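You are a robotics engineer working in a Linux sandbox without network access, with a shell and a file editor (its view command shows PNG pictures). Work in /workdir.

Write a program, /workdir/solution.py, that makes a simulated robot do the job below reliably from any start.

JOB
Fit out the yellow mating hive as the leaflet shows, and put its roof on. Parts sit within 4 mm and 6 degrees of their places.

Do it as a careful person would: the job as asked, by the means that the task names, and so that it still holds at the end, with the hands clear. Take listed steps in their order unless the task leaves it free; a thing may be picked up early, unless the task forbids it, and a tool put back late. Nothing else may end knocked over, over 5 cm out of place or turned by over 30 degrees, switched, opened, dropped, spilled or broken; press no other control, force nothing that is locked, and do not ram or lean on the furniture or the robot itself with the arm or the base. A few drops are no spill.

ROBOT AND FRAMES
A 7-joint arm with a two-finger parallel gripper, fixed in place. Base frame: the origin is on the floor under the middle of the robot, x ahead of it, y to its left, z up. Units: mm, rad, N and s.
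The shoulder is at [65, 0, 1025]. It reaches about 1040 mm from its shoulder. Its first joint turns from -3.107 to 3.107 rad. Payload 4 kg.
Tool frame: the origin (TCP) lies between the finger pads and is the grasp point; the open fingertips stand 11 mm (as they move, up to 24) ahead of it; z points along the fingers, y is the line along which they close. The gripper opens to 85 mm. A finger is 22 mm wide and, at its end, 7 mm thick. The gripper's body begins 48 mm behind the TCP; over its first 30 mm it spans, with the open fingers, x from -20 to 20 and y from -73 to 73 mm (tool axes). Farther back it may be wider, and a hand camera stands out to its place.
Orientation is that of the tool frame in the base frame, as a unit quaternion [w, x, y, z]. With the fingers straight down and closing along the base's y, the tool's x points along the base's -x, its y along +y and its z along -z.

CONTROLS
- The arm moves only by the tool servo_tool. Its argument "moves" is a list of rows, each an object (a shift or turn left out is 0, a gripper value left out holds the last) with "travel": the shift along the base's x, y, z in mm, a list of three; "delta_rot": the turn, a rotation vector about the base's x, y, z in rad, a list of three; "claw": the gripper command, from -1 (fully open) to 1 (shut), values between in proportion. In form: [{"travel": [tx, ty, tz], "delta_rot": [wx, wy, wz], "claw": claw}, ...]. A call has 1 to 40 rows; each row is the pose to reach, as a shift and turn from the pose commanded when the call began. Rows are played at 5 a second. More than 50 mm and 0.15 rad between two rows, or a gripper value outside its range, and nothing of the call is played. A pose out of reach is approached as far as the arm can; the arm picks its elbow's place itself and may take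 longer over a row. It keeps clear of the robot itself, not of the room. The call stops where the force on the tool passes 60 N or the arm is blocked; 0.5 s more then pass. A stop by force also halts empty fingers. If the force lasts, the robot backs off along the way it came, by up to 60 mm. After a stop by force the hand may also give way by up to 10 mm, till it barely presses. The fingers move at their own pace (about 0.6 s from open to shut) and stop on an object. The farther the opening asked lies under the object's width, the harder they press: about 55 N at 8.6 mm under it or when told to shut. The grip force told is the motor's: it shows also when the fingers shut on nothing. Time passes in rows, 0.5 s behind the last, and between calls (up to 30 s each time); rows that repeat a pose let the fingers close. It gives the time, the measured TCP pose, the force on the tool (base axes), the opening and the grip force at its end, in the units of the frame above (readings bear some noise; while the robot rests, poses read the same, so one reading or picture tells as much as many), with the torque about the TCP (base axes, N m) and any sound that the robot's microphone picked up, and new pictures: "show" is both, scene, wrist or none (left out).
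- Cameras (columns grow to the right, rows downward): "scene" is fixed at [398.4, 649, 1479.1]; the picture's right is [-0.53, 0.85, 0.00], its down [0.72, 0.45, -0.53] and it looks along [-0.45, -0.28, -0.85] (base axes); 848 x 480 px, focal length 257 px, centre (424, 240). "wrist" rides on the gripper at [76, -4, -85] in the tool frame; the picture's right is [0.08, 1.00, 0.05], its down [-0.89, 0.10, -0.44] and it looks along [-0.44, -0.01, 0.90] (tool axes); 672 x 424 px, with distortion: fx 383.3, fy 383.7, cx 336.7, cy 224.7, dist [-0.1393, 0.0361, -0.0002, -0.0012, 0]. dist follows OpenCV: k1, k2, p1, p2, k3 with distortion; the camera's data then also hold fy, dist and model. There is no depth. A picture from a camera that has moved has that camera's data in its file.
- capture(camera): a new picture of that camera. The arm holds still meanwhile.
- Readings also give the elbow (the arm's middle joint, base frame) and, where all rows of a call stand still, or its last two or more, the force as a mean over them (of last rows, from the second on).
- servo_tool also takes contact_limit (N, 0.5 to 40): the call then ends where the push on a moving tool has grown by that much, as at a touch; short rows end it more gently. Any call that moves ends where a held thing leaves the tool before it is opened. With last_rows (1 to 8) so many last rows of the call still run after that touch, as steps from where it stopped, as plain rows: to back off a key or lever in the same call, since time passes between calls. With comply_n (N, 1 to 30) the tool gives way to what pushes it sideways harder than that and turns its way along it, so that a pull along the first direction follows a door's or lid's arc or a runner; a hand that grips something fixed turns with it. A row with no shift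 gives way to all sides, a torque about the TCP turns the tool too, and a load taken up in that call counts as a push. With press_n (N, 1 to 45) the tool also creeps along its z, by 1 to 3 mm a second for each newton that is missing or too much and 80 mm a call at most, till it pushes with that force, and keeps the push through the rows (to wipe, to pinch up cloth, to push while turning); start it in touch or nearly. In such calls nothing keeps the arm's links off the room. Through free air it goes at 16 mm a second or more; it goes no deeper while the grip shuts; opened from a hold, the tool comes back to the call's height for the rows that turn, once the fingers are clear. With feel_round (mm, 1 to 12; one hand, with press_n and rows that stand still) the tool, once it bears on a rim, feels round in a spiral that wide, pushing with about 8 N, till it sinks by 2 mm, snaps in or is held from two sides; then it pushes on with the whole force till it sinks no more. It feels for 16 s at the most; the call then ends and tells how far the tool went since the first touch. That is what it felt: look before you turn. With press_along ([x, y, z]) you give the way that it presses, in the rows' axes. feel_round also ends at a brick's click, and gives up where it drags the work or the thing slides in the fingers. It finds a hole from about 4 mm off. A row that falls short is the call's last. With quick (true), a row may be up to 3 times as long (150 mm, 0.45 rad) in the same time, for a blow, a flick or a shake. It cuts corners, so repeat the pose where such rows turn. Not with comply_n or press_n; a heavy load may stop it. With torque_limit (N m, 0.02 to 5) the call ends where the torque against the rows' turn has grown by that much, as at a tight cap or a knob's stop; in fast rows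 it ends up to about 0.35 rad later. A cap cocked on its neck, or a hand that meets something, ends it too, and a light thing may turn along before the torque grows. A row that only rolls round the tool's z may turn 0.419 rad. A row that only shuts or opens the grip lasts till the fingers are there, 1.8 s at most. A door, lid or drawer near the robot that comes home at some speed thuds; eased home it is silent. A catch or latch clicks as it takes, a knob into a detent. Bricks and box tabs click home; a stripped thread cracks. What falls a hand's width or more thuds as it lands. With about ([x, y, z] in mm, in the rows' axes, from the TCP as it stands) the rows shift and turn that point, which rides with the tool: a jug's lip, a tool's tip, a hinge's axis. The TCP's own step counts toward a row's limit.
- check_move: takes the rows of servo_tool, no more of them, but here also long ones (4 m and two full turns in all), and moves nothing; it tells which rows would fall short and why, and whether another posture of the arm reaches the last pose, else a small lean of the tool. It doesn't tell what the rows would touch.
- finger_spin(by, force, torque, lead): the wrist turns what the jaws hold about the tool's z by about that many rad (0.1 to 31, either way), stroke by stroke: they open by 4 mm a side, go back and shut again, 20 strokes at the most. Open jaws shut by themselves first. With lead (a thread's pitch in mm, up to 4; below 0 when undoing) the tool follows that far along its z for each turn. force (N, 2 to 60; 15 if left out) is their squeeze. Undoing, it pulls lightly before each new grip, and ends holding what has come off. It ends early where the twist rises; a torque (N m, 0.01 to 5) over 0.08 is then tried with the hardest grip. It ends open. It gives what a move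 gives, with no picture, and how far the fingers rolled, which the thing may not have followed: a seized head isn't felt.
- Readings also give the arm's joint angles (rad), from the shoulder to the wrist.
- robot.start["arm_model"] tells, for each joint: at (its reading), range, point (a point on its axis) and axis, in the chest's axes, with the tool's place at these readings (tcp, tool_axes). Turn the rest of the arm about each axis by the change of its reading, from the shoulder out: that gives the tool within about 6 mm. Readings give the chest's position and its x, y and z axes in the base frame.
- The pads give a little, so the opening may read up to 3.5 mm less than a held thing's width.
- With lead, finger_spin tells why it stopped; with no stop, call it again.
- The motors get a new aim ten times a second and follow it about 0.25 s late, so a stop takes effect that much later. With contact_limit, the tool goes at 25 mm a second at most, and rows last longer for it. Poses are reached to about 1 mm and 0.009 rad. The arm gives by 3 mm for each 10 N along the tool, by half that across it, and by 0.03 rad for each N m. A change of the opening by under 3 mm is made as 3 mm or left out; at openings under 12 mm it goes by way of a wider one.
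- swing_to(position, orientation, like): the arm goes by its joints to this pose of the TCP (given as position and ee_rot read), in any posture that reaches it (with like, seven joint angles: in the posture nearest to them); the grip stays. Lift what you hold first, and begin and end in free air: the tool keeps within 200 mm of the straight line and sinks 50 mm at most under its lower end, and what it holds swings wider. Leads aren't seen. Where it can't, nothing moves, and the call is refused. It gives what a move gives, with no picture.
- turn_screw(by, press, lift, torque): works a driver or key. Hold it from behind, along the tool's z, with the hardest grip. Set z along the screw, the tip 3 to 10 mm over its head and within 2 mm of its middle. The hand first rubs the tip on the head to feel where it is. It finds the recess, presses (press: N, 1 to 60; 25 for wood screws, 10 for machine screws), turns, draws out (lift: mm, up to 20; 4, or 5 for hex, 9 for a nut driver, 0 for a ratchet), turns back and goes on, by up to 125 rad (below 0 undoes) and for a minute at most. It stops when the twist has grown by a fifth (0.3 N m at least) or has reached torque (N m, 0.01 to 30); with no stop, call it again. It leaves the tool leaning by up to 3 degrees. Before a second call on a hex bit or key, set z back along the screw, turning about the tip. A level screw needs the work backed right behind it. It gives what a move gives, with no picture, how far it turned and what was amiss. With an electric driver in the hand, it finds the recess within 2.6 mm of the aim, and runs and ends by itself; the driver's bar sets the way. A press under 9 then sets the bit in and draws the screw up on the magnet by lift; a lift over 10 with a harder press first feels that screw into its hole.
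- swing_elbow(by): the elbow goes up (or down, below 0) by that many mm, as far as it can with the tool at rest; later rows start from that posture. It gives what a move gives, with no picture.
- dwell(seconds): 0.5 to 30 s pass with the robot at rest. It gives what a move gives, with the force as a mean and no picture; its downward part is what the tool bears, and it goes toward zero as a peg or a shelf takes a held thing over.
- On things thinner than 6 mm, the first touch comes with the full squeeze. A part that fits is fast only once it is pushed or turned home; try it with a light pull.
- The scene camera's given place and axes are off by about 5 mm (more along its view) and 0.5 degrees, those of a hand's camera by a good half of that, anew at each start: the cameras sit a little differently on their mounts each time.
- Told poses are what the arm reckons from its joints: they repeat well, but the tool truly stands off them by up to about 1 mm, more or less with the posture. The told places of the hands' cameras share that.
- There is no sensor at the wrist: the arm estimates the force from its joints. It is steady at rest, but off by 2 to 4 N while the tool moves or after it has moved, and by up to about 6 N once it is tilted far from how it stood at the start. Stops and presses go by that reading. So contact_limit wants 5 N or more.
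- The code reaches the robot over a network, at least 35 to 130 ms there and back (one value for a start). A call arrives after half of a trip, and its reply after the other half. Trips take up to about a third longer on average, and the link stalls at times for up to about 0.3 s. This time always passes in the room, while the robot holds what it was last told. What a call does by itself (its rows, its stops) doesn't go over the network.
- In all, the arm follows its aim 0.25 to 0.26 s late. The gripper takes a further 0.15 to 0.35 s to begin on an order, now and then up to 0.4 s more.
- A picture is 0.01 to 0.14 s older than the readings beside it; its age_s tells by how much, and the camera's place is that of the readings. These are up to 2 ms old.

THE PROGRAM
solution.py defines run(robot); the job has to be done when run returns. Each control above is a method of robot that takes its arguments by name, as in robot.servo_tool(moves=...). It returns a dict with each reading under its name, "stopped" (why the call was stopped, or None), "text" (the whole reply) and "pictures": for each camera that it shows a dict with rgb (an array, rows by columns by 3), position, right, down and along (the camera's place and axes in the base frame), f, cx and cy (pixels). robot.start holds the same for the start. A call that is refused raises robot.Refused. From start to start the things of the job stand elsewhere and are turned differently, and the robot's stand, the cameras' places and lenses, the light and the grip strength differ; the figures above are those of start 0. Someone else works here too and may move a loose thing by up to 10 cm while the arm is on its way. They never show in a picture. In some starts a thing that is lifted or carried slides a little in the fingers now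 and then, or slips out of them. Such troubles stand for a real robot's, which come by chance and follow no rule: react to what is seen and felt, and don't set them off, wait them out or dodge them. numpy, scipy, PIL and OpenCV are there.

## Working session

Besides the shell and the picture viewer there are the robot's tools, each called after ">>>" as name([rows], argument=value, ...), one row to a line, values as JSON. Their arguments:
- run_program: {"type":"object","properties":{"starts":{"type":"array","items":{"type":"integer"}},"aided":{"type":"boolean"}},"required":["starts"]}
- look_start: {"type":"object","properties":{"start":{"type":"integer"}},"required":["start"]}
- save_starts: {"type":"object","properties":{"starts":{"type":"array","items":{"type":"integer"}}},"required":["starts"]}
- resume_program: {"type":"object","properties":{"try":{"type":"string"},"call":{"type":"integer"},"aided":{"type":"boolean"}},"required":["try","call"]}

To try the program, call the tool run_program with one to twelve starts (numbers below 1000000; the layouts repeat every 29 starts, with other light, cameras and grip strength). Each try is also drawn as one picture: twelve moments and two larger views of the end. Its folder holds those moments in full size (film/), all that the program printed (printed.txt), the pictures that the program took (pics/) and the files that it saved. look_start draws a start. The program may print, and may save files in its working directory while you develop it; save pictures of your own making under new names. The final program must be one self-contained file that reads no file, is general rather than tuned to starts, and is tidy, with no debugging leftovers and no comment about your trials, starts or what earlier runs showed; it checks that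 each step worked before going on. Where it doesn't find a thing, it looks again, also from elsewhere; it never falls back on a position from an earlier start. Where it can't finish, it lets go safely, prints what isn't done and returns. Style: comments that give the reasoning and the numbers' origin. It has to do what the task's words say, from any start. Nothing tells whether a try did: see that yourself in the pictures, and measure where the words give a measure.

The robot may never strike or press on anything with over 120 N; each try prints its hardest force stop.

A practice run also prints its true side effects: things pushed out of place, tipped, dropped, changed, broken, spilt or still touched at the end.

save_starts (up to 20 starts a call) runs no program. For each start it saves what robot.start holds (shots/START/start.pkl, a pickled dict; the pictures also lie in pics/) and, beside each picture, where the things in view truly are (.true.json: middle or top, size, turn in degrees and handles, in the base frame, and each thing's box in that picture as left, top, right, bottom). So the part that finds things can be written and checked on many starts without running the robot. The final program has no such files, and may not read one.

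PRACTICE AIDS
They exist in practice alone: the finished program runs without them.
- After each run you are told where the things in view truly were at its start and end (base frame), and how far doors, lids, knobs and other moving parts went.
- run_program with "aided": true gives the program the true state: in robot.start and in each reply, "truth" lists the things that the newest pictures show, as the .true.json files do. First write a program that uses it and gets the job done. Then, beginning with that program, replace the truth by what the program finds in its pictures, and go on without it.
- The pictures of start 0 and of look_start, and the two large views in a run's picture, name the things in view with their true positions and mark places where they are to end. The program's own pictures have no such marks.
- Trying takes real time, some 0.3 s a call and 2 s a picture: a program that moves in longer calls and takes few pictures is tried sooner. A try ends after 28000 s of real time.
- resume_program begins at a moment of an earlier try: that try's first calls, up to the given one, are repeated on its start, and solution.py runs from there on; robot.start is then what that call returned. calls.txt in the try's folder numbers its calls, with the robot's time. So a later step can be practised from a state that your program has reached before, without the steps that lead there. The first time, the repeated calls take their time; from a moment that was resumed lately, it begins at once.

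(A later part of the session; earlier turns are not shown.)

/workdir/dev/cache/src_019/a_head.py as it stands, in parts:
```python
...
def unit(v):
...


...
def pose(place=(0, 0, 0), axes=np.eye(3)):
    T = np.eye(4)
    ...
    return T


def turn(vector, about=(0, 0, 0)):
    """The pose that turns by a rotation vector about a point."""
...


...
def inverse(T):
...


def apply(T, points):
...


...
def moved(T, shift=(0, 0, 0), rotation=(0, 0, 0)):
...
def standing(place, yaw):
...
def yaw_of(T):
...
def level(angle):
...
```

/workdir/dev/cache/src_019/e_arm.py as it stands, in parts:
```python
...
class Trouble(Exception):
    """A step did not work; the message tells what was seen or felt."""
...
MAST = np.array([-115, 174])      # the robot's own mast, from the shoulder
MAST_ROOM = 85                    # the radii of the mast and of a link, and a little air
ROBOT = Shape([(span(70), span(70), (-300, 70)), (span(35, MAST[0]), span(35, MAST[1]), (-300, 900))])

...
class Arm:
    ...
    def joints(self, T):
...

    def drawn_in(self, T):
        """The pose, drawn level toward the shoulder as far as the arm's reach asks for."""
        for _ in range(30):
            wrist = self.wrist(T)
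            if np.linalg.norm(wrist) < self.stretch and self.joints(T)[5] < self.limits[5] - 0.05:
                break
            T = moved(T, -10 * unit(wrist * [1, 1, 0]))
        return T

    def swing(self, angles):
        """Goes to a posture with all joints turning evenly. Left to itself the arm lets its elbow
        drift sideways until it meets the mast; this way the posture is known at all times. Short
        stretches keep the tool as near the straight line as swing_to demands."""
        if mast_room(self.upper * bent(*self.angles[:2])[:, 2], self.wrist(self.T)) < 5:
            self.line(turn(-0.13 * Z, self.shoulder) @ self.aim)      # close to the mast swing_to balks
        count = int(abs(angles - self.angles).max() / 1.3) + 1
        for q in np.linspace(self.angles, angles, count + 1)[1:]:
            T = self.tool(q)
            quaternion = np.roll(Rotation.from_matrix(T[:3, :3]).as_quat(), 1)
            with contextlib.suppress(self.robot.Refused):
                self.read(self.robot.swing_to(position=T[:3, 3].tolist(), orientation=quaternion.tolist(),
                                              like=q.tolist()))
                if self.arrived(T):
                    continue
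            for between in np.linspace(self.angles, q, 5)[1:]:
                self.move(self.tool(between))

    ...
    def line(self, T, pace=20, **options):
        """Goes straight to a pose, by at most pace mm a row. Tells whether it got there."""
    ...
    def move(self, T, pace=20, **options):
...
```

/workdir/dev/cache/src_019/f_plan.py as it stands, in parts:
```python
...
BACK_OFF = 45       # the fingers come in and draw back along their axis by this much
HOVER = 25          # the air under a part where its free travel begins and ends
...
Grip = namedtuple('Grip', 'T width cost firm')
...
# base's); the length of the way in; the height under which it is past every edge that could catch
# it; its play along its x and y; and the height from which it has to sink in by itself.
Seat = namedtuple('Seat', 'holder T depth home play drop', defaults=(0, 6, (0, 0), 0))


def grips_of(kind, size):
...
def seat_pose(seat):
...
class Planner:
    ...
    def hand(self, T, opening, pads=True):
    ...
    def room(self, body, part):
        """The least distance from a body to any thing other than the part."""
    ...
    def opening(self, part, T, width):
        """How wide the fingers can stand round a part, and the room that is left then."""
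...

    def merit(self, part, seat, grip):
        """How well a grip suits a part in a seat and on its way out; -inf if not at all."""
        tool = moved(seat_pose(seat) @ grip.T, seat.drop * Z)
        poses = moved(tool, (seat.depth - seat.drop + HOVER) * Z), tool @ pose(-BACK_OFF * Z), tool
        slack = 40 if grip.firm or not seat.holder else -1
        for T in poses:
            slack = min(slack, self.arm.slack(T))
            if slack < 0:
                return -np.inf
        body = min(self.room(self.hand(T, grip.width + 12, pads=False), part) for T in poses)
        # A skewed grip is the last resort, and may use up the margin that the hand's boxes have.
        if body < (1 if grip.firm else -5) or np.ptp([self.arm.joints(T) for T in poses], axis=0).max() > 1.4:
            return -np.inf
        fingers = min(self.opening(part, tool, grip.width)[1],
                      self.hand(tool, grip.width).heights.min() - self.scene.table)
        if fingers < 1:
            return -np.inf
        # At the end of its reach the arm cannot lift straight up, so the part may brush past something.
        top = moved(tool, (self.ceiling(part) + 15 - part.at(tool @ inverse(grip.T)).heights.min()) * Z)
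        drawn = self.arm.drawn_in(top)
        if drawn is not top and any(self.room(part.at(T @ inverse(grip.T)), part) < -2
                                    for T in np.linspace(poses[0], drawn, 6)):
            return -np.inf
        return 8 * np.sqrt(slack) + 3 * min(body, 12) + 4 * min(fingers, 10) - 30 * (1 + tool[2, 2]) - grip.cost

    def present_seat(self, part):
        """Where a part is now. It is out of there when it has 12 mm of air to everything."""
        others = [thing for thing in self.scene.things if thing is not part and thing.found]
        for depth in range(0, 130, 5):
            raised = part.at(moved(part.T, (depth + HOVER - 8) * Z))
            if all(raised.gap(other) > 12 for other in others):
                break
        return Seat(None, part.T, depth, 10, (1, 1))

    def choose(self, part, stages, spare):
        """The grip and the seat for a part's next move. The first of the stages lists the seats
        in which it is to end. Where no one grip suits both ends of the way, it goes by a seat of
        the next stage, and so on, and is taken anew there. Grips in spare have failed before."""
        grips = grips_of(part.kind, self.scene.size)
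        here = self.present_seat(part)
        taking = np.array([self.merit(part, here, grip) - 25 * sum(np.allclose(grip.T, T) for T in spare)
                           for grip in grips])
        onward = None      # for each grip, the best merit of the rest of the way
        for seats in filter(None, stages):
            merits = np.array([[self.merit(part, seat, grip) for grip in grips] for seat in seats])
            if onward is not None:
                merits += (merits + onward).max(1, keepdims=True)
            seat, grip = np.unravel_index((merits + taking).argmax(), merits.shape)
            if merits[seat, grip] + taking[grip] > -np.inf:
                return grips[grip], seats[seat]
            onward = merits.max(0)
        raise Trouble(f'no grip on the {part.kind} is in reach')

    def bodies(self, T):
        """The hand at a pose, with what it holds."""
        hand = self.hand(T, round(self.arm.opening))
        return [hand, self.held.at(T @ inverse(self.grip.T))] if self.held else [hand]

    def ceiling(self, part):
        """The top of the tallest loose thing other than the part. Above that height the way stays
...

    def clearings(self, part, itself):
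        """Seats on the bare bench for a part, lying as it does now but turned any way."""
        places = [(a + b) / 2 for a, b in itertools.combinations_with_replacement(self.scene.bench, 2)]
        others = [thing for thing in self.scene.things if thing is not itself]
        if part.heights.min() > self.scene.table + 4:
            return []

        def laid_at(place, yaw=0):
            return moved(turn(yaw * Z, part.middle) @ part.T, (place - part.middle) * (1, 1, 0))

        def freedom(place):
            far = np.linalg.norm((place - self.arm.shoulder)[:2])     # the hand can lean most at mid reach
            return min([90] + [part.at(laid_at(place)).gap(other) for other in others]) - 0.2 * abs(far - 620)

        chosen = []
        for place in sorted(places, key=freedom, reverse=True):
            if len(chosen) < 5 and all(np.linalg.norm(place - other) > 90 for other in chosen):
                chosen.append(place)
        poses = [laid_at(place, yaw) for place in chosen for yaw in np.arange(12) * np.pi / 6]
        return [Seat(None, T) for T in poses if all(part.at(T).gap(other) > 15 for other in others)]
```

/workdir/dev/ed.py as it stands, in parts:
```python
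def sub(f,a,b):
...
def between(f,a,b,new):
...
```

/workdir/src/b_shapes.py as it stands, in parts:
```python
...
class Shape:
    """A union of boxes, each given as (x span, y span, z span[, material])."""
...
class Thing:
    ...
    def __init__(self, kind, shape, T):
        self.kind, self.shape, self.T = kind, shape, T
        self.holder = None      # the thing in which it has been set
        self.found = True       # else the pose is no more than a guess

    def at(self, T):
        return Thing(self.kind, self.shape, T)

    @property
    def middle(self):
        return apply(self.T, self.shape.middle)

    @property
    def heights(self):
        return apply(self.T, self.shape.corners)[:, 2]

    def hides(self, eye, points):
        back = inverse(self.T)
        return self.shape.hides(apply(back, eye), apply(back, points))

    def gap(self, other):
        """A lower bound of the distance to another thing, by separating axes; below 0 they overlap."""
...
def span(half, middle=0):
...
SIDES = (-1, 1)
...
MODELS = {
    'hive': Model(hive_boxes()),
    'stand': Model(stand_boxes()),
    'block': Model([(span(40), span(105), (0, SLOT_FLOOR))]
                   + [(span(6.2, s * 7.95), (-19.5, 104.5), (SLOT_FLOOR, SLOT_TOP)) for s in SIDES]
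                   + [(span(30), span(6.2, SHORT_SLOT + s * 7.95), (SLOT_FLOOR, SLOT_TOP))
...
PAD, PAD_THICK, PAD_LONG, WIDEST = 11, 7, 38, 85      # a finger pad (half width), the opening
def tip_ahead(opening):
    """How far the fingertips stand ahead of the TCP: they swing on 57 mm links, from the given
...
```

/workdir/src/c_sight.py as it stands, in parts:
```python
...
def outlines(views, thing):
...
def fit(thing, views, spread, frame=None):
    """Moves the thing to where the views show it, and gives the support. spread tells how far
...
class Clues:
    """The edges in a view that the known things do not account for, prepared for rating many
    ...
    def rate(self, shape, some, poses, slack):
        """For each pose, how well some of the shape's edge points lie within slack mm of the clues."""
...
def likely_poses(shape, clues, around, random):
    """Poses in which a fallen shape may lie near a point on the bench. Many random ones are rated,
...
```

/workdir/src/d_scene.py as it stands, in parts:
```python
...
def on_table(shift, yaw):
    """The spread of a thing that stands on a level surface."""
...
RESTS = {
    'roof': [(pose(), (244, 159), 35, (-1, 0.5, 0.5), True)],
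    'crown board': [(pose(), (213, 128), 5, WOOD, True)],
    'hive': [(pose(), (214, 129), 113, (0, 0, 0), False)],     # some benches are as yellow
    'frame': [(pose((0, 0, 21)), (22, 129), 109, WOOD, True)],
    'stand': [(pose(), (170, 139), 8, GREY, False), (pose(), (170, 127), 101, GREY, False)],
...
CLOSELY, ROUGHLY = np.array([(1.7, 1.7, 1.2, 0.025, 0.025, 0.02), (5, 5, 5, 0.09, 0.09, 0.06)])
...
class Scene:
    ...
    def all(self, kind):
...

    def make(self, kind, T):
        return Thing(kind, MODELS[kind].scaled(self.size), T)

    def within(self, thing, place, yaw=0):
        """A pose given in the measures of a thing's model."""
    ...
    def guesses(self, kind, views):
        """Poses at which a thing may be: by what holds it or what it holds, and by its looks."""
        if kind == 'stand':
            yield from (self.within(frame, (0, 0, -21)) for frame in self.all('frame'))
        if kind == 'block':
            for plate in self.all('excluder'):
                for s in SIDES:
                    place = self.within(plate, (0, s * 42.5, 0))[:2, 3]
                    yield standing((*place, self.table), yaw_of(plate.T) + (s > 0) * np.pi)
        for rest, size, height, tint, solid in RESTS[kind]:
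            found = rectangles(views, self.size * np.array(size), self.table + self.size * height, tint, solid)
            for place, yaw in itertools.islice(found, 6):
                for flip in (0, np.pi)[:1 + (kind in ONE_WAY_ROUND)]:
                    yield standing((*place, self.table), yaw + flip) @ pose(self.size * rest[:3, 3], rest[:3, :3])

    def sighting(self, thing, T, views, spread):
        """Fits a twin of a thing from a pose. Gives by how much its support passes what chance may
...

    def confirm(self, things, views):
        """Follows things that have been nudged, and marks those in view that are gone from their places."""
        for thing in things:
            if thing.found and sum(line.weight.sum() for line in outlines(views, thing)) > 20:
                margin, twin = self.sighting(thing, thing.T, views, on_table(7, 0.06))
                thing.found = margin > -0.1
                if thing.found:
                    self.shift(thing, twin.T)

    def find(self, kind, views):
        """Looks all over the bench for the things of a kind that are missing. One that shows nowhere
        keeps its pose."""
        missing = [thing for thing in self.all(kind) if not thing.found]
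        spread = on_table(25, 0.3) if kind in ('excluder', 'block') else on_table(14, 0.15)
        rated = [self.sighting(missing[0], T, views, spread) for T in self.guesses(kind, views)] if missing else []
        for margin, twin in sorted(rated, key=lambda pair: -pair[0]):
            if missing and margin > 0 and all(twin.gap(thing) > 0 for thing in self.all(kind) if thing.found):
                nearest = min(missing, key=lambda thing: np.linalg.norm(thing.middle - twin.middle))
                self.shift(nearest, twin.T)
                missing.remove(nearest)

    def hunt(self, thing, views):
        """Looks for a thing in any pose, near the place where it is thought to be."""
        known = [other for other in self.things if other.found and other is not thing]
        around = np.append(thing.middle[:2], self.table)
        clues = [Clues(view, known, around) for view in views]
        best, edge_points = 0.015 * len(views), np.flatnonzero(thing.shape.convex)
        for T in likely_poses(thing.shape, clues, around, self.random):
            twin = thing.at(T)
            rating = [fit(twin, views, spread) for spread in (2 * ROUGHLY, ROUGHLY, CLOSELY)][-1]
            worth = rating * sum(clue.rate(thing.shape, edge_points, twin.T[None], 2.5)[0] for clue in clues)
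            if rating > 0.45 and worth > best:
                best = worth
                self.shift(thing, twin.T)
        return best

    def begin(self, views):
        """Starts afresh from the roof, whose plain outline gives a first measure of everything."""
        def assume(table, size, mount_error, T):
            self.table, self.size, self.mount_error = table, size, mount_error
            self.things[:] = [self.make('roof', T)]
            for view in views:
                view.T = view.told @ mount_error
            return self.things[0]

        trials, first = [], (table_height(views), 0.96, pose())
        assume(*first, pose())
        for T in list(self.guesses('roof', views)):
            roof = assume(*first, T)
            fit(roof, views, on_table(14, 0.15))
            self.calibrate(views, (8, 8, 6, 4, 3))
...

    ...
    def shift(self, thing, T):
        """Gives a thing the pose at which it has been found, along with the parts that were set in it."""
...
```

```bash
cd /workdir && cat dev/lib.py dev/x2.py dev/f2.py dev/x0.py dev/x1.py dev/mkres.py dev/restore.py dev/ed.py dev/lg.sh dev/pics.py
```

```text
import glob as _g
from common import *
for _f in sorted(_g.glob('/workdir/src/*.py')): exec(compile(open(_f).read(),_f,'exec'))
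np.set_printoptions(suppress=True,precision=2,linewidth=220)
def tool_of(p): return pose(p['tcp'],Rotation.from_quat(np.roll(p['q'],-1)).as_matrix())
def view_of(p,things=()):
    T=tool_of(p); lens=apply(inverse(T),p['position']) if 'scene' not in p['name'] else np.array([80,0,-83.])
    v=View(p,[Thing('hand',hand_shape(p['grip'],tuple(lens)),T)],things); v.rgb=p['rgb']; v.name=p['name']; return v
def truth_of(P):
    out={}
    for p in P:
        for t in p['truth'] or []:
            L=out.setdefault(t['name'],[])
            if all(np.linalg.norm(np.subtract(t['centre'],o['centre']))>8 for o in L): L.append(t)
    return out
def overlay(v,things,k=1.0,col=(0,255,255)):
    im=up(gam(v.rgb),k)
    for t in things:
        for l in outlines([v],t):
            w,o=l.match(2)
            for q,ww,oo in zip(l.pixels,w/l.weight,o): cv2.circle(im,tuple(np.round(((q+.5)*k-.5)*16).astype(int).tolist()),14,col if ww*np.exp(-.5*oo*oo)>.35 else (255,0,255),-1,cv2.LINE_AA,4)
    return im
RUNS=['012_start%d'%s for s in range(29,39)]+['011_start%d'%s for s in (10,15,18)]

NAMES={'hive':'hive body','roof':'hive roof','crown board':'crown board','frame':'wax frame','stand':'frame stand','feeder':'fondant feeder','excluder':'queen excluder','block':'slotted block','slide':'entrance slide','leaflet':'mating hive leaflet'}
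def err(t,T):
    L=T.get(NAMES[t.kind])
    if not L: return '?'
    m=t.middle; o=min(L,key=lambda o:np.linalg.norm(o['centre']-m)); per=360 if t.kind in ('hive','block','leaflet') else 180
    return '%.0f,%.0f,%.0f/%.0f'%(*(m-o['centre']),(np.degrees(yaw_of(t.T))-o['yaw']+per/2)%per-per/2)
def crop(v,t,k=5,h=56,things=None,out=400,at=None):
    im=overlay(v,things or [t],k); c=((v.project(t.middle if at is None else at)+.5)*k).astype(int); c=np.clip(c,0,im.shape[1::-1]); im=cv2.copyMakeBorder(im,*[h*k]*4,0)
    return cv2.resize(im[c[1]:c[1]+2*h*k,c[0]:c[0]+2*h*k],(out,out),interpolation=cv2.INTER_AREA)
class FakeRobot:
    def __init__(s,start): s.start=start
def true_scene(s):
    L={}
    for q in (s,s+29):
        if q<40:
            for t in truth(q):
                if q==s or t['name'] not in L or L[t['name']][0]['q']==q: t['q']=q; L.setdefault(t['name'],[]).append(t)
    h=L['hive body'][0]; S=Scene(); S.table=h['foot_top_z'][0]; S.size=k=h['size'][0]/224
    def add(kind,t,rest=pose()):
        th=S.make(kind,standing((0,0,S.table),np.radians(t['yaw']))@pose(rest[:3,3]*k,rest[:3,:3])); th.T=moved(th.T,(t['centre']-th.middle)*[1,1,0]); S.things.append(th); return th
    for kind in ('hive','roof','crown board','feeder'): add(kind,L[NAMES[kind]][0])
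    F=[add('frame',t,pose((0,0,21))) for t in L['wax frame']]
    S.things.append(S.make('stand',standing((*np.mean([f.middle[:2] for f in F],0),S.table),yaw_of(F[0].T))))
    e=add('excluder',L['queen excluder'][0],pose((0,0,6))); S.things.append(S.make('block',S.within(e,(0,-42.5,-6))))
    t=L['entrance slide'][0]; add('slide',t,RESTS['slide'][t['tilt']>85][0])
    if 'mating hive leaflet' in L:
        t=L['mating hive leaflet'][0]
        S.things.append(Thing('leaflet',Shape([(span(245), (0.72 * z - 40, 185), (z, z + 29)) for z in range(0, 290, 29)]),standing((*t['centre'][:2],S.table),np.radians(t['yaw']))@pose((0,30-t['size'][1]/2,0))))
    st=load(s); a=Arm(FakeRobot(st)); w=st['pictures']['wrist']
    return S,Planner(a,S,inverse(a.T)@pose(w['position'],square(np.column_stack([w['right'],w['down'],w['along']]))))
def run_dir(r): return _g.glob(f'/workdir/runs/{r.split("_")[0].zfill(3)}_start{r.split("_")[1]}')[0]
def pic(r,n):
    d=run_dir(r); f=sorted(_g.glob(d+'/pics/*_wrist.png'),key=lambda p:int(os.path.basename(p).split('_')[0]))[1+captures(r).index(n)][:-4]
    m=json.load(open(f+'.json')); m['rgb']=cv2.imread(f+'.png')[...,::-1]; return m
def load_fit(r,i):
    f=pickle.load(open(run_dir(r)+'/fits.pickle','rb'))[i]; S=Scene(); S.size=f['size']; S.table=f['table']
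    S.things+=[S.make(*o) for o in f['others']]; t=S.make(f['kind'],f['T']); S.things.append(t); V=[]
    for n,meta,T,hands in f['views']:
        p=dict(meta,rgb=pic(r,n)['rgb']); v=View(p,[Thing('hand',Shape([list(zip(a,b)) for a,b in zip(lo,hi)]),H) for lo,hi,H in hands],S.things); v.T=T; v.rgb=p['rgb']; V.append(v)
    return f,S,t,V
def D(A,B):
    s,r=difference(pose(),inverse(A)@B); return '[%.1f %.1f %.1f | %.1f %.1f %.1f]'%(*s,*np.degrees(r))
def captures(r): return [int(l.split()[0]) for l in open(run_dir(r)+'/calls.txt') if 'capture' in l]
def first_views(r,things,count=5):
    f=run_dir(r)+'/start.pickle'; st=pickle.load(open(f,'rb')) if os.path.exists(f) else load(int(r.split('_')[1])); a=Arm(FakeRobot(st)); mount=inverse(a.T)@View(st['pictures']['wrist'],[],[]).told; V=[]
    for n in captures(r)[:count]:
        p=pic(r,n); v=View(p,[],things); v.hand=[Thing('hand',hand_shape(85,tuple(mount[:3,3])),v.told@inverse(mount))]; v.rgb=p['rgb']; V.append(v)
    return V
LEAF=Shape([(span(245), (0.72 * z - 10, 215), (z, z + 29)) for z in range(0, 290, 29)])
def scene_of(st):
    S=Scene(); S.table,S.size,S.mount_error,S.bench=st['table'],st['size'],st['mount_error'],st['bench']
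    for kind,T,held,found in st['things']:
        t=S.make(kind,T) if kind in MODELS else Thing(kind,globals().get('LEAFLET',LEAF) if kind=='leaflet' else ROBOT,T); t.found,t.holder=found,held or None; S.things.append(t)
    for t in S.things:
        if t.holder: t.holder=S.all('hive')[0]
    return S
def views_of(r,L,S):
    V=[]
    for n,meta,T,hands in L:
        p=dict(meta,rgb=pic(r,n)['rgb']); v=View(p,[Thing('hand',Shape([list(zip(a,b)) for a,b in zip(lo,hi)]),H) for lo,hi,H in hands],S.things); v.T=T; v.rgb=p['rgb']; V.append(v)
    return V
def seeks(r): return pickle.load(open(run_dir(r)+'/seeks.pickle','rb'))
def load_seek(r,i):
    f=seeks(r)[i]; S=scene_of(f); return f,S,S.things[f['index']],views_of(r,f['views'],S)
def planner_of(r,f,S): return Planner(Arm(FakeRobot(pickle.load(open(run_dir(r)+'/start.pickle','rb')))),S,f['mount'])
DROPRUNS=['23_0']+['24_%d'%i for i in range(1,12)]
def _run(robot):
    job = Job(robot); job.measure(); S, plan, arm = job.scene, job.plan, job.arm; hive = job.hive
    seats = {'excluder': job.seats(hive, (GROOVE, 0, FLOOR), RIM - FLOOR, 22, (1, 1.5)), 'feeder': job.seats(hive, (68, 0, FLOOR), RIM - FLOOR, 15, (2, 2)),
             'frame': job.seats(hive, (-40, 0, NOTCH - 78), RIM - NOTCH + 78, 8.3, (1, 1), drop=7), 'crown board': job.seats(hive, (0, 0, LEDGE), RIM - LEDGE, 2.3, (1.5, 1.5)),
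             'roof': job.seats(hive, (0, 0, 102), RIM - 102, 5, (1.5, 1.5))}
    top = [0]; oc = Planner.ceiling; Planner.ceiling = lambda s, p: max(oc(s, p), top[0]); real = 0
    for kind in ('frame', 'excluder', 'feeder', ('crown board', 'roof')[_rng.integers(2)]):
        try:
            part = S.all(kind)[_rng.integers(len(S.all(kind)))]; V = job.inspect(part, 0); grip, seat = plan.choose(part, [seats[kind]], [])
            job.take(part, grip, V); _DROPS[kind] = [_rng.uniform(0, 1) ** 1.5 * 300]
            job.travel(plan.above(moved(seat_pose(seat) @ grip.T, (seat.depth + HOVER) * Z)))
        except Trouble: pass
        if not plan.held: continue
        job.put_back(); top[0] = S.table + 200; job.rise(); arm.grip(WIDEST); guess = part.T
        V = []; tr = []
        for a in np.arange(4) * np.pi / 2 + arm.bearing(part.middle) + np.pi / 4:
            with contextlib.suppress(Trouble): V.append(job.look_at(part, 1.5 * Z + level(a))); tr += [o for o in _truth[0] if o['name'] == NAMES[kind]]
        _seeks.append(dict(_state(), kind=kind, index=S.things.index(part), views=_views(V), truth=tr))
        o = max(tr, key=lambda o: min([999] + [np.linalg.norm(t.middle - o['centre']) for t in S.all(kind) if t is not part]), default=None)
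        L('LANDED', kind, o and (o['centre'] - part.middle * (1, 1, 0) - S.table * Z, o['tilt']))
        if o: real = max(real, 2 * o['centre'][2] - S.table if o['centre'][2] < S.table + 90 else o['centre'][2] + 70)
        top[0] = real
from lib import *
import sys,time
def truth_at(f,S,t): return max(f['truth'], key=lambda o: min([999] + [np.linalg.norm(u.middle - o['centre']) for u in S.all(t.kind) if u is not t]), default=None)
if __name__=='__main__':
    out={}
    for r in DROPRUNS[int(sys.argv[2])::2]:
        for i in eval(sys.argv[1]):
            f,S,t,V=load_seek(r,i); o=truth_at(f,S,t); t0=time.time(); S.random=np.random.default_rng(int(os.environ.get('SEED',0)))
            for u in S.things: u.found |= i==0 and u is not t
            was=[u for u in S.things if u.found and u.kind in MODELS]; S.confirm(was,V)
            w=S.hunt(t,V); out[r,i]=t.T
            print(r,i,t.kind[:5],'%.0fs'%(time.time()-t0),t.found,'w%.2f s%.2f e%.0f t%.0f/%s'%(w or 0,support(outlines(V,t)),np.linalg.norm(t.middle-o['centre']),np.degrees(np.arccos(t.T[2,2])),o['tilt']),*[u.kind for u in was if not u.found],flush=True)
    pickle.dump(out,open('cache/hunt%s.pk'%sys.argv[2],'wb'))
def setup(job, at):
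    S, arm, plan = job.scene, job.arm, job.plan; e = S.all('excluder')[0]
    RESTS['excluder'].append((laid('excluder', np.pi / 2 * Y), (97, 112), 3, GREEN, True))
    e.T = standing((*at, S.table), 0) @ RESTS['excluder'][1][0]; e.found = False
    V = [job.look_at(e, s) for s in (Z, Z - Y, Z - X)]
    S.find([e], V); S.refit(e, V); L(e.T, tr('excluder'))
    def flat(place, axis, lean):
        ahead = turn(lean * axis)[:3, :3] @ -Z
        out = []
        for s in SIDES:
            R = np.column_stack([np.cross(s * axis, ahead), s * axis, ahead])
            low = R[:, 0] * (-11 if R[2, 0] > 0.01 else 11 if R[2, 0] < -0.01 else 0)
            out.append(pose(place - 24 * ahead - low, R))
        return out
    best = lambda Ts: max(Ts, key=lambda T: min(arm.slack(T), plan.room(plan.hand(T, 30), e), plan.hand(T, 30, False).heights.min() - S.table))
    return S, arm, plan, e, flat, best
def setup(job, at):
    S, arm, plan = job.scene, job.arm, job.plan; e = S.all('excluder')[0]
    RESTS['excluder'].append((laid('excluder', np.pi / 2 * Y), (97, 112), 3, GREEN, True))
    e.T = standing((*at, S.table), 0) @ RESTS['excluder'][1][0]; e.found = False
    V = [job.look_at(e, s) for s in (Z, Z - Y, Z - X)]
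    S.find([e], V); S.refit(e, V); L(e.T, tr('excluder'))
    def flat(place, axis, lean):
        ahead = turn(lean * axis)[:3, :3] @ -Z
        out = []
        for s in SIDES:
            R = np.column_stack([np.cross(s * axis, ahead), s * axis, ahead])
            low = R[:, 0] * (-11 if R[2, 0] > 0.01 else 11 if R[2, 0] < -0.01 else 0)
            out.append(pose(place - 24 * ahead - low, R))
        return out
    best = lambda Ts: max(Ts, key=lambda T: min(arm.slack(T), plan.room(plan.hand(T, 30), e), plan.hand(T, 30, False).heights.min() - S.table))
    return S, arm, plan, e, flat, best
def body(job):
    S, arm, plan, e, flat, best = setup(job, (291, 734)); k = S.size
    Ts = []
    for c in apply(e.T, e.shape.corners):
        loc = apply(inverse(e.T), c) - e.shape.middle; inward = -unit(e.T[:3, :3] @ (np.sign(loc) * (0, 1, 1)) * (1, 1, 0))
        p = c + 0 * inward; p[2] = S.table; Ts += flat(p, np.cross(Z, inward), 0)
    T = best(Ts); L('slack', arm.slack(T), plan.room(plan.hand(T, 30), e)); arm.grip(30); job.travel(moved(T, 20 * Z))
    arm.line(moved(T, -5 * Z), 1, contact_limit=6); L('touch h %.2f' % (arm.T[2, 3] - T[2, 3])); arm.move(moved(arm.T, 1.2 * Z)); job.picture(); L(tr('excluder'))
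    arm.grip(18); job.picture(); L(tr('excluder')); arm.grip(0); job.picture(); L(tr('excluder'))
    arm.line(moved(arm.aim, 30 * Z), 3); job.picture(); L(tr('excluder'))
# mkres.py RUN STATE body.py : builds solution.py = src + wrap + restored state + body
import sys, base64, zlib, re
from lib import *
r, idx, body = sys.argv[1], int(sys.argv[2]), sys.argv[3]
d = run_dir(r)
if os.path.exists(d + '/states.pickle'):
    st = [s for s in pickle.load(open(d + '/states.pickle', 'rb')) if s['n'] <= idx][-1]
else:
    s0 = pickle.load(open(d + '/start.pickle', 'rb')); a = Arm(FakeRobot(s0))
    f = [f for f in pickle.load(open(d + '/fits.pickle', 'rb')) if f['views'][-1][0] <= idx][-1]
    n, meta, T, _ = f['views'][-1]; told = View(dict(meta, rgb=np.zeros((4, 4, 3))), [], []).told
    m = re.search(r'leaflet \[(.*?)\] (\S+)', open(d + '/log.txt').read())
    L = standing(np.array(m[1].split(), float), np.radians(float(m[2]))) @ pose((0, -102.5, -145))
    things = [(k, T_, False, True) for k, T_ in f['others'] + [(f['kind'], f['T'])]] + [('leaflet', L, False, True)]
    st = dict(n=n, start={k: s0[k] for k in ('arm_model', 'chest position', 'chest axes')}, mount=inverse(a.T) @ View(s0['pictures']['wrist'], [], []).told,
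              table=f['table'], size=f['size'], mount_error=inverse(told) @ T, things=things, bench=[t[1][:3, 3] for t in things[:-1]])
blob = base64.b64encode(zlib.compress(pickle.dumps(st))).decode()
src = ''.join(open(f).read() for f in sorted(_g.glob('/workdir/src/*.py'))) if 0 else ''.join(open(f).read() for f in sorted(glob.glob('/workdir/src/*.py')))
src += open('/workdir/dev/wrap.py').read() + '\n_BLOB = %r\n_N0 = %d\n' % (blob, idx) + open('/workdir/dev/restore.py').read() + open(body).read()
compile(src, 'solution.py', 'exec'); open('/workdir/solution.py', 'w').write(src); print('state at', st['n'])
import base64, zlib
def _run(robot):
    st = pickle.loads(zlib.decompress(base64.b64decode(_BLOB))); _n[0] = _N0
    r = robot.dwell(seconds=0.5); r = dict(r, **st['start']); r['pictures'] = robot.capture(camera='wrist')['pictures']; robot.start = r
    job = Job(robot); S = job.scene; job.plan.mount = st['mount']
    S.table, S.size, S.mount_error, S.bench = st['table'], st['size'], st['mount_error'], st['bench']
    for kind, T, held, found in st['things']:
        t = S.make(kind, T) if kind in MODELS else Thing('leaflet', Shape([(span(245), (0.72 * z - 10, 215), (z, z + 29)) for z in range(0, 290, 29)]), T) if kind == 'leaflet' else None
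        if t: t.found, t.holder = found, held or None; S.things.append(t)
    for t in S.things:
        if t.holder: t.holder = job.hive
    S.things.append(Thing('robot', ROBOT, pose(job.arm.shoulder)))
    body(job)
def tr(kind): return [{k: o[k] for k in ('centre', 'yaw', 'tilt')} for o in _truth[0] or [] if o['name'] == NAMES[kind]]
def sub(f,a,b):
    f='/workdir/'+f; s=open(f).read(); assert s.count(a)==1,(f,a,s.count(a)); open(f,'w').write(s.replace(a,b))
def between(f,a,b,new):
    f='/workdir/'+f; s=open(f).read(); assert s.count(a)==1,(f,a,s.count(a)); i=s.index(a); j=s.index(b,i) if b else len(s); open(f,'w').write(s[:i]+new+s[j:])
#!/bin/sh
# short summary of runs: lg.sh 016
for d in /workdir/runs/$1_*; do echo "== $(basename $d)"; python3 - $d <<'P'
import sys,re
out=[]
for l in open(sys.argv[1]+'/log.txt'):
    l=l.strip()
    if l.startswith('fit'): last=re.sub(r' \[[^]]*\]| tilt.*','',l)
    if l.startswith('INSTALL'): out.append('|'+l.split()[1][:5])
    elif l.startswith('choose') and 'lean' in l: out.append('>%s(%s,%s)'%(l.split()[-1][:1],l.split()[1],l.split('lean')[1].split()[0]))
    elif l.startswith('height'): out.append('t'+l.split()[1])
    elif 'TOUCH' in l: pass
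    elif l.startswith('TROUBLE'): out.append('!!'+(last if 'not show' in l else l[8:60])+'!!')
    elif l.startswith('#') and not re.search(r'w [\d.]+$',l): out.append('<'+l.split(' w ')[1][:90]+'>')
    elif l.startswith('hold'):
        v=[float(x) for x in re.findall(r'-?[\d.]+',l)][:6]
        if max(map(abs,v[:3]))>1.8 or max(map(abs,v[3:]))>1.5: out.append('hold'+l.split(']')[0][4:]+']')
    elif l.startswith('find') and ('False' in l or re.search(r'moved \d\d',l)): out.append(re.sub(r' \[[^]]*\]','',l))
    elif l.startswith('END') or 'Error' in l: out.append(l)
print(*out)
P
done
# pics.py run [slice] [cols] [scale]
from common import *
import sys
r=sys.argv[1]; d=glob.glob(f'/workdir/runs/{r.split("_")[0].zfill(3)}_start{r.split("_")[1]}')[0]
F=sorted(glob.glob(d+'/pics/*_wrist.png'),key=lambda p:int(os.path.basename(p).split('_')[0]))
F=eval('F[%s]'%sys.argv[2]) if len(sys.argv)>2 else F; n=int(sys.argv[3]) if len(sys.argv)>3 else 2; k=float(sys.argv[4]) if len(sys.argv)>4 else 2/n
save('a.png',grid([lab(cv2.resize(gam(cv2.imread(f)[...,::-1]),None,fx=k,fy=k,interpolation=cv2.INTER_AREA),os.path.basename(f)[:3]) for f in F],n))
```

```bash
cd /workdir/dev && cat > /tmp/e1.py <<'E'
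import sys; sys.path.insert(0,'/workdir/dev')
from ed import *
# ---------------- scene
sub('src/d_scene.py','''        if kind == 'stand':
            yield from (self.within(frame, (0, 0, -21)) for frame in self.all('frame'))
        if kind == 'block':
            for plate in self.all('excluder'):
                for s in SIDES:
                    place = self.within(plate, (0, s * 42.5, 0))[:2, 3]
                    yield standing((*place, self.table), yaw_of(plate.T) + (s > 0) * np.pi)
''','''        for thing in self.things:
            if thing.kind == kind and not thing.found:
                yield thing.T
            for y in {('stand', 'frame'): [0], ('block', 'excluder'): span(42.5)}.get((kind, thing.kind), ()):
                place = self.within(thing, (0, y, 0))[:2, 3]
                yield standing((*place, self.table), yaw_of(thing.T) + (y > 0) * np.pi)
''')
sub('src/d_scene.py','"""Poses at which a thing may be: by what holds it or what it holds, and by its looks."""','"""Poses at which a thing may be: where it was, by what it holds, and by its looks."""')
between('src/d_scene.py','    def confirm(self','    def find(self','''    def confirm(self, views):
        """Follows loose things that have been nudged, and marks those that are gone from their places."""
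        for thing in self.loose:
            if thing.found and sum(line.weight.sum() for line in outlines(views, thing)) > 20:
                margin, twin = self.sighting(thing, thing.T, views, on_table(7, 0.06))
                thing.found = margin > -0.1
                if thing.found:
                    self.shift(thing, twin.T)

''')
sub('src/d_scene.py','''    def make(self, kind, T):''','''    @property
    def loose(self):
        return [thing for thing in self.things if thing.kind in MODELS and not thing.holder]

    def make(self, kind, T):''')
between('src/d_scene.py','    def hunt(self','    def begin(self','''    def hunt(self, thing, views, hints):
        """Looks for a thing in any pose near the place where it is thought to be, and at the poses
        in hints. Gives how well the best pose accounts for the pictures, and that pose."""
        known = [other for other in self.things if other.found and other is not thing]
        around = np.append(thing.middle[:2], self.table)
        clues = [Clues(view, known, around) for view in views]
        best, edge_points = (0, thing.T), np.flatnonzero(thing.shape.convex)
        for T in [*hints, *likely_poses(thing.shape, clues, around, self.random)]:
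            twin = thing.at(T)
            rating = [fit(twin, views, spread) for spread in (2 * ROUGHLY, ROUGHLY, CLOSELY)][-1]
            worth = rating * np.mean([clue.rate(thing.shape, edge_points, twin.T[None], 2.5) for clue in clues])
            possible = twin.heights.min() > self.table - 4 and all(
                twin.gap(other) > -6 for other in known if other.kind in MODELS)
            if possible and rating > 0.45 and worth > max(best[0], 0.015):
                best = worth, twin.T
        return best

''')
# ---------------- arm
between('src/e_arm.py','    def drawn_in(self','    def swing(self','''    def drawn_in(self, T):
        """The pose, shifted level toward the shoulder or away from it as far as the arm's reach asks for."""
        for _ in range(30):
            wrist, spare = self.wrist(T), self.limits - self.joints(T)
            if np.linalg.norm(wrist) < self.stretch and min(spare[3], spare[5]) > 0.05:
                break
            T = moved(T, (-10 if spare[3] > 0.05 else 10) * unit(wrist * [1, 1, 0]))
        return T

''')
sub('src/e_arm.py','''ROBOT = Shape([(span(70), span(70), (-300, 70)), (span(35, MAST[0]), span(35, MAST[1]), (-300, 900))])''',
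'''ROBOT = Shape([(span(70), span(70), (-285, 70)), (span(35, MAST[0]), span(35, MAST[1]), (-285, 900)),
               ((-150, 105), (-135, 213), (-1025, -285))])      # the arm's foot, the mast, the pedestal''')
# ---------------- plan
sub('src/f_plan.py','''# it; its play along its x and y; and the height from which it has to sink in by itself.
Seat = namedtuple('Seat', 'holder T depth home play drop', defaults=(0, 6, (0, 0), 0))
''','''# it; its play along its x and y; the height from which it has to sink in by itself; and the shift
# that frees it before it can be lifted.
Seat = namedtuple('Seat', 'holder T depth home play drop aside', defaults=(0, 6, (0, 0), 0, 0 * Z))
# How a part can be laid down other than upright. The excluder would be too flat to take up again.
TOPPLED = {'frame': np.pi / 2 * np.array([Y, -Y]), 'feeder': np.pi / 2 * np.array([X, -X, Y, -Y])}
''')
between('src/f_plan.py','    def merit(self','    def bodies(self','''    def merit(self, part, seat, grip):
        """How well a grip suits a part in a seat and on its way out; -inf if not at all."""
        tool = pose(seat.drop * Z) @ seat_pose(seat) @ grip.T
        if tool[2, 2] > 0.1 or seat.holder and not grip.firm:
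            return -np.inf
        poses = moved(tool, seat.aside + (seat.depth - seat.drop + HOVER) * Z), tool @ pose(-BACK_OFF * Z), tool
        slack, air = 40, self.hand(tool, grip.width).heights.min() - self.scene.table
        for T in poses:
            if air < 1 or (slack := min(slack, self.arm.slack(T))) < 0:
                return -np.inf
        body = min(self.room(self.hand(T, grip.width + 12, pads=False), part) for T in poses)
        # A skewed grip is the last resort, and may use up the margin that the hand's boxes have.
        if body < (1 if grip.firm else -5) or np.ptp([self.arm.joints(T) for T in poses], axis=0).max() > 1.4:
            return -np.inf
        fingers = min(self.opening(part, tool, grip.width)[1], air)
        if fingers < 1:
            return -np.inf
        # At the end of its reach the arm cannot lift straight up, so the part may brush past something.
        top = moved(tool, seat.aside + (self.ceiling(part) + 15 - part.at(tool @ inverse(grip.T)).heights.min()) * Z)
        drawn = self.arm.drawn_in(top)
        if drawn is not top and any(self.room(part.at(T @ inverse(grip.T)), part) < -2
                                    for T in np.linspace(poses[0], drawn, 6)):
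            return -np.inf
        return 8 * np.sqrt(slack) + 3 * min(body, 12) + 4 * min(fingers, 10) - 30 * (1 + tool[2, 2]) - grip.cost

    def hindrance(self, part, aside=0 * Z):
        """How deep a part would cut into other things if it were shifted aside and then lifted."""
        way = np.vstack([np.linspace(0 * Z, aside, 12), aside + np.arange(4, 130, 4)[:, None] * Z])
        near = [thing for thing in self.scene.things if thing is not part and thing.found and part.gap(thing) < 110]
        gaps = np.reshape([part.at(pose(shift) @ part.T).gap(thing) for shift in way for thing in near], (len(way), -1))
        return (np.minimum(gaps[0], 0) - gaps).max(initial=0)

    def present_seat(self, part):
        """Where a part is now. One that has fallen under something has to come out sideways. It
        is out when it has 12 mm of air to everything."""
        aside = 0 * Z
        if self.hindrance(part) > 3:
            aside = min([aside] + [length * unit(level(azimuth) + slope * Z) for length, azimuth, slope in
                                   itertools.product((12, 25, 50, 90), np.arange(12) * np.pi / 6, (0.05, 0.6, 2))],
                        key=lambda aside: self.hindrance(part, aside) + 0.02 * np.linalg.norm(aside))
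        others = [thing for thing in self.scene.things if thing is not part and thing.found]
        for depth in range(0, 130, 5):
            raised = part.at(moved(part.T, aside + (depth + HOVER - 8) * Z))
            if all(raised.gap(other) > 12 for other in others):
                break
        return Seat(None, part.T, depth, 10, (1, 1), 0, aside)

    def makeshift_grips(self, part):
        """Grips from all round on every bar and wall of a part, for when it has fallen. The fingers
        go as deep as adds to their hold and as the rest of the part lets them."""
        pad = np.array(list(itertools.product(np.arange(1 - PAD, PAD, 2), [0], np.arange(-1, -20, -2))))
        for (lo, hi), a in itertools.product(zip(part.shape.lo, part.shape.hi), range(3)):
            (axis, u, v), width = np.roll(np.eye(3), -a, axis=0), hi[a] - lo[a]
            length = (hi - lo) * np.eye(3)[np.argmax(hi - lo)]
            for lean, place, s in itertools.product(np.arange(24) * np.pi / 12, (-0.3, 0, 0.3), SIDES):
                ahead, centre = np.cos(lean) * u + np.sin(lean) * v + 1e-9, (lo + hi) / 2 + place * length
                entry = pose(centre + ahead * np.minimum((lo - centre) / ahead, (hi - centre) / ahead).max(),
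                             np.column_stack([np.cross(s * axis, ahead), s * axis, ahead]))
                grip, held = None, 35      # in square mm: a corner of the pad will do for these light parts
                for depth in (-3, 0, 3, 6, 9, 14, 20) if 2.5 < width < WIDEST - 15 else ():
                    T, spots = entry @ pose((depth - tip_ahead(width)) * Z), apply(entry, pad + depth * Z)
                    area = 4 * ((lo < spots) & (spots < hi)).all(1).sum()
                    if self.hand(T, width + 10).gap(part.at(pose())) < 0.3:
                        break
                    if area > 1.15 * held:
                        lever = np.linalg.norm(entry[:3, 3] - part.shape.middle)
                        grip, held = Grip(T, width, 30 + (300 + 3 * lever) / np.sqrt(area), True), area
                if grip:
                    yield grip

    def choose(self, part, stages, spare, grips=None):
        """The grip and the seat for a part's next move. The first of the stages lists the seats
        in which it is to end. Where no one grip suits both ends of the way, it goes by a seat of
        the next stage, and so on, and is taken anew there. Grips in spare have failed before."""
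        @functools.lru_cache(None)
        def carried(stage, g):
            """The best merit of the way on with a grip, and the seat to which it leads first."""
            merits = [self.merit(part, seat, grips[g]) for seat in stages[stage]]
            return max((merit + resting(stage, s) if stage and merit > -np.inf else merit, s)
                       for s, merit in enumerate(merits))

        @functools.lru_cache(None)
        def resting(stage, s):
            onward = [carried(stage - 1, g)[0] for g in range(len(grips))]
            return max(merit + self.merit(part, stages[stage][s], grip) if merit > -np.inf else merit
                       for merit, grip in zip(onward, grips))

        here, stages, grips = self.present_seat(part), list(filter(None, stages)), []
        for more in grips_of(part.kind, self.scene.size), self.makeshift_grips(part):
            grips += more
            resting.cache_clear()
            taking = [self.merit(part, here, grip) - 25 * sum(np.allclose(grip.T, T) for T in spare) for grip in grips]
            for stage, seats in enumerate(stages):
                merit, g = max((merit + carried(stage, g)[0] if merit > -np.inf else merit, g)
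                               for g, merit in enumerate(taking))
                if merit > -np.inf:
                    return grips[g], seats[carried(stage, g)[1]]
        raise Trouble(f'no grip on the {part.kind} is in reach')

''')
sub('src/f_plan.py',"def choose(self, part, stages, spare, grips=None):","def choose(self, part, stages, spare):")
between('src/f_plan.py','    def clearings(self',None,'''    def clearings(self, part):
        """Seats on the bare bench for a part, in each way that it can rest there and be taken up again."""
        places = [(a + b) / 2 for a, b in itertools.combinations_with_replacement(self.scene.bench, 2)]
        others = [thing for thing in self.scene.things if thing is not part]
        rests = [rest for rest, *_ in RESTS[part.kind]] + [turn(rotation) for rotation in TOPPLED.get(part.kind, ())]

        def laid_at(place, yaw=0, rest=rests[0]):
            twin = part.at(turn(yaw * Z) @ rest)
            return moved(twin.T, np.append((place - twin.middle)[:2], self.scene.table - twin.heights.min()))

        def freedom(place):
            far = np.linalg.norm((place - self.arm.shoulder)[:2])     # the hand can lean most at mid reach
            return min([90] + [part.at(laid_at(place)).gap(other) for other in others]) - 0.2 * abs(far - 620)

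        chosen = []
        for place in sorted(places, key=freedom, reverse=True) if part.kind != 'excluder' else ():
            if len(chosen) < 5 and all(np.linalg.norm(place - other) > 90 for other in chosen):
                chosen.append(place)
        poses = [laid_at(*way) for way in itertools.product(chosen, np.arange(12) * np.pi / 6, rests)]
        return [Seat(None, T) for T in poses if all(part.at(T).gap(other) > 15 for other in others)]
''')
E
python /tmp/e1.py && python --version && cat p2.py && sed -i 's/w=S.hunt(t,V); out\[r,i\]=t.T/w,T=S.hunt(t,V,[]); t.T=T; t.found=w>0; out[r,i]=[(u.kind,u.T,False,u.found) for u in S.things]/; s/S.confirm(was,V)/S.confirm(V)/' f2.py && grep -n "hunt" f2.py
```

```text
Python 3.13.15
from lib import *
import sys,time
for s in eval(sys.argv[1]):
    S,P=true_scene(s); h=S.all('hive')[0]; k=S.size; t0=time.time(); row=[]; a=P.arm
    def seats(h,place,depth,n=2,y0=0): return [Seat(h,standing(k*np.array(place),y+y0),depth*k,drop=8) for y in (0,np.pi)[:n]]
    S.bench=[t.middle for t in S.things if t.kind in MODELS]; S.all('excluder')[0].T=seat_pose(seats(h,(GROOVE,0,FLOOR),106)[0]); S.all('feeder')[0].T=seat_pose(seats(h,(68,0,FLOOR),106)[0])
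    for f,x in zip(S.all('frame'),NOTCHES): f.T=seat_pose(seats(h,(x,0,22),94)[0])
    sl=S.all('slide')[0]; b=S.all('block')[0]; fin=seats(h,(ENTRANCE,-WALL-2.3,FLOOR),35,1); slots=seats(b,(0,SHORT_SLOT,6),22)+[q for y in (5,42,80) for q in seats(b,(0,y,6),22,2,np.pi/2)]
    def pol(T,ax): return '%3.0f@%3.0f/%4.0f'%(np.linalg.norm((T[:3,3]-a.shoulder)[:2]),np.degrees(a.bearing(T[:3,3])),np.degrees(wrap(np.arctan2(ax[1],ax[0])-a.bearing(T[:3,3]))))
    F=seat_pose(fin[0]); Q=seat_pose(slots[0])
    row+=['slide',pol(sl.T,sl.T[:3,2]),'knob' if sl.T[2,1]>0 else 'flat','slot',pol(Q,-Q[:3,1]),'fin',pol(F,-F[:3,1])]
    G=grips_of('slide',k); W=P.present_seat(sl).depth; row+=['n',sum(P.merit(sl,Seat(None,sl.T,W),g)>-np.inf for g in G),sum(P.merit(sl,fin[0],g)>-np.inf for g in G)]
    for i in range(4):
        try: g,seat=P.choose(sl,[fin,slots]+[P.clearings(sl,sl)]*2,[])
        except Trouble: row.append('NONE'); break
        row.append('%s(%.0f+%.0f %s%.0f,%.0f)'%(seat.holder and seat.holder.kind,P.merit(sl,P.present_seat(sl),g),P.merit(sl,seat,g),'' if g.firm else 'R%d '%g.cost,np.degrees(np.arccos(-g.T[2,2])),g.width)); sl.T=seat_pose(seat)
        if seat.holder is h: break
    print('%2d'%s,*row,'%.0fs'%(time.time()-t0),flush=True)
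11:            w,T=S.hunt(t,V,[]); t.T=T; t.found=w>0; out[r,i]=[(u.kind,u.T,False,u.found) for u in S.things]
13:    pickle.dump(out,open('cache/hunt%s.pk'%sys.argv[2],'wb'))
```

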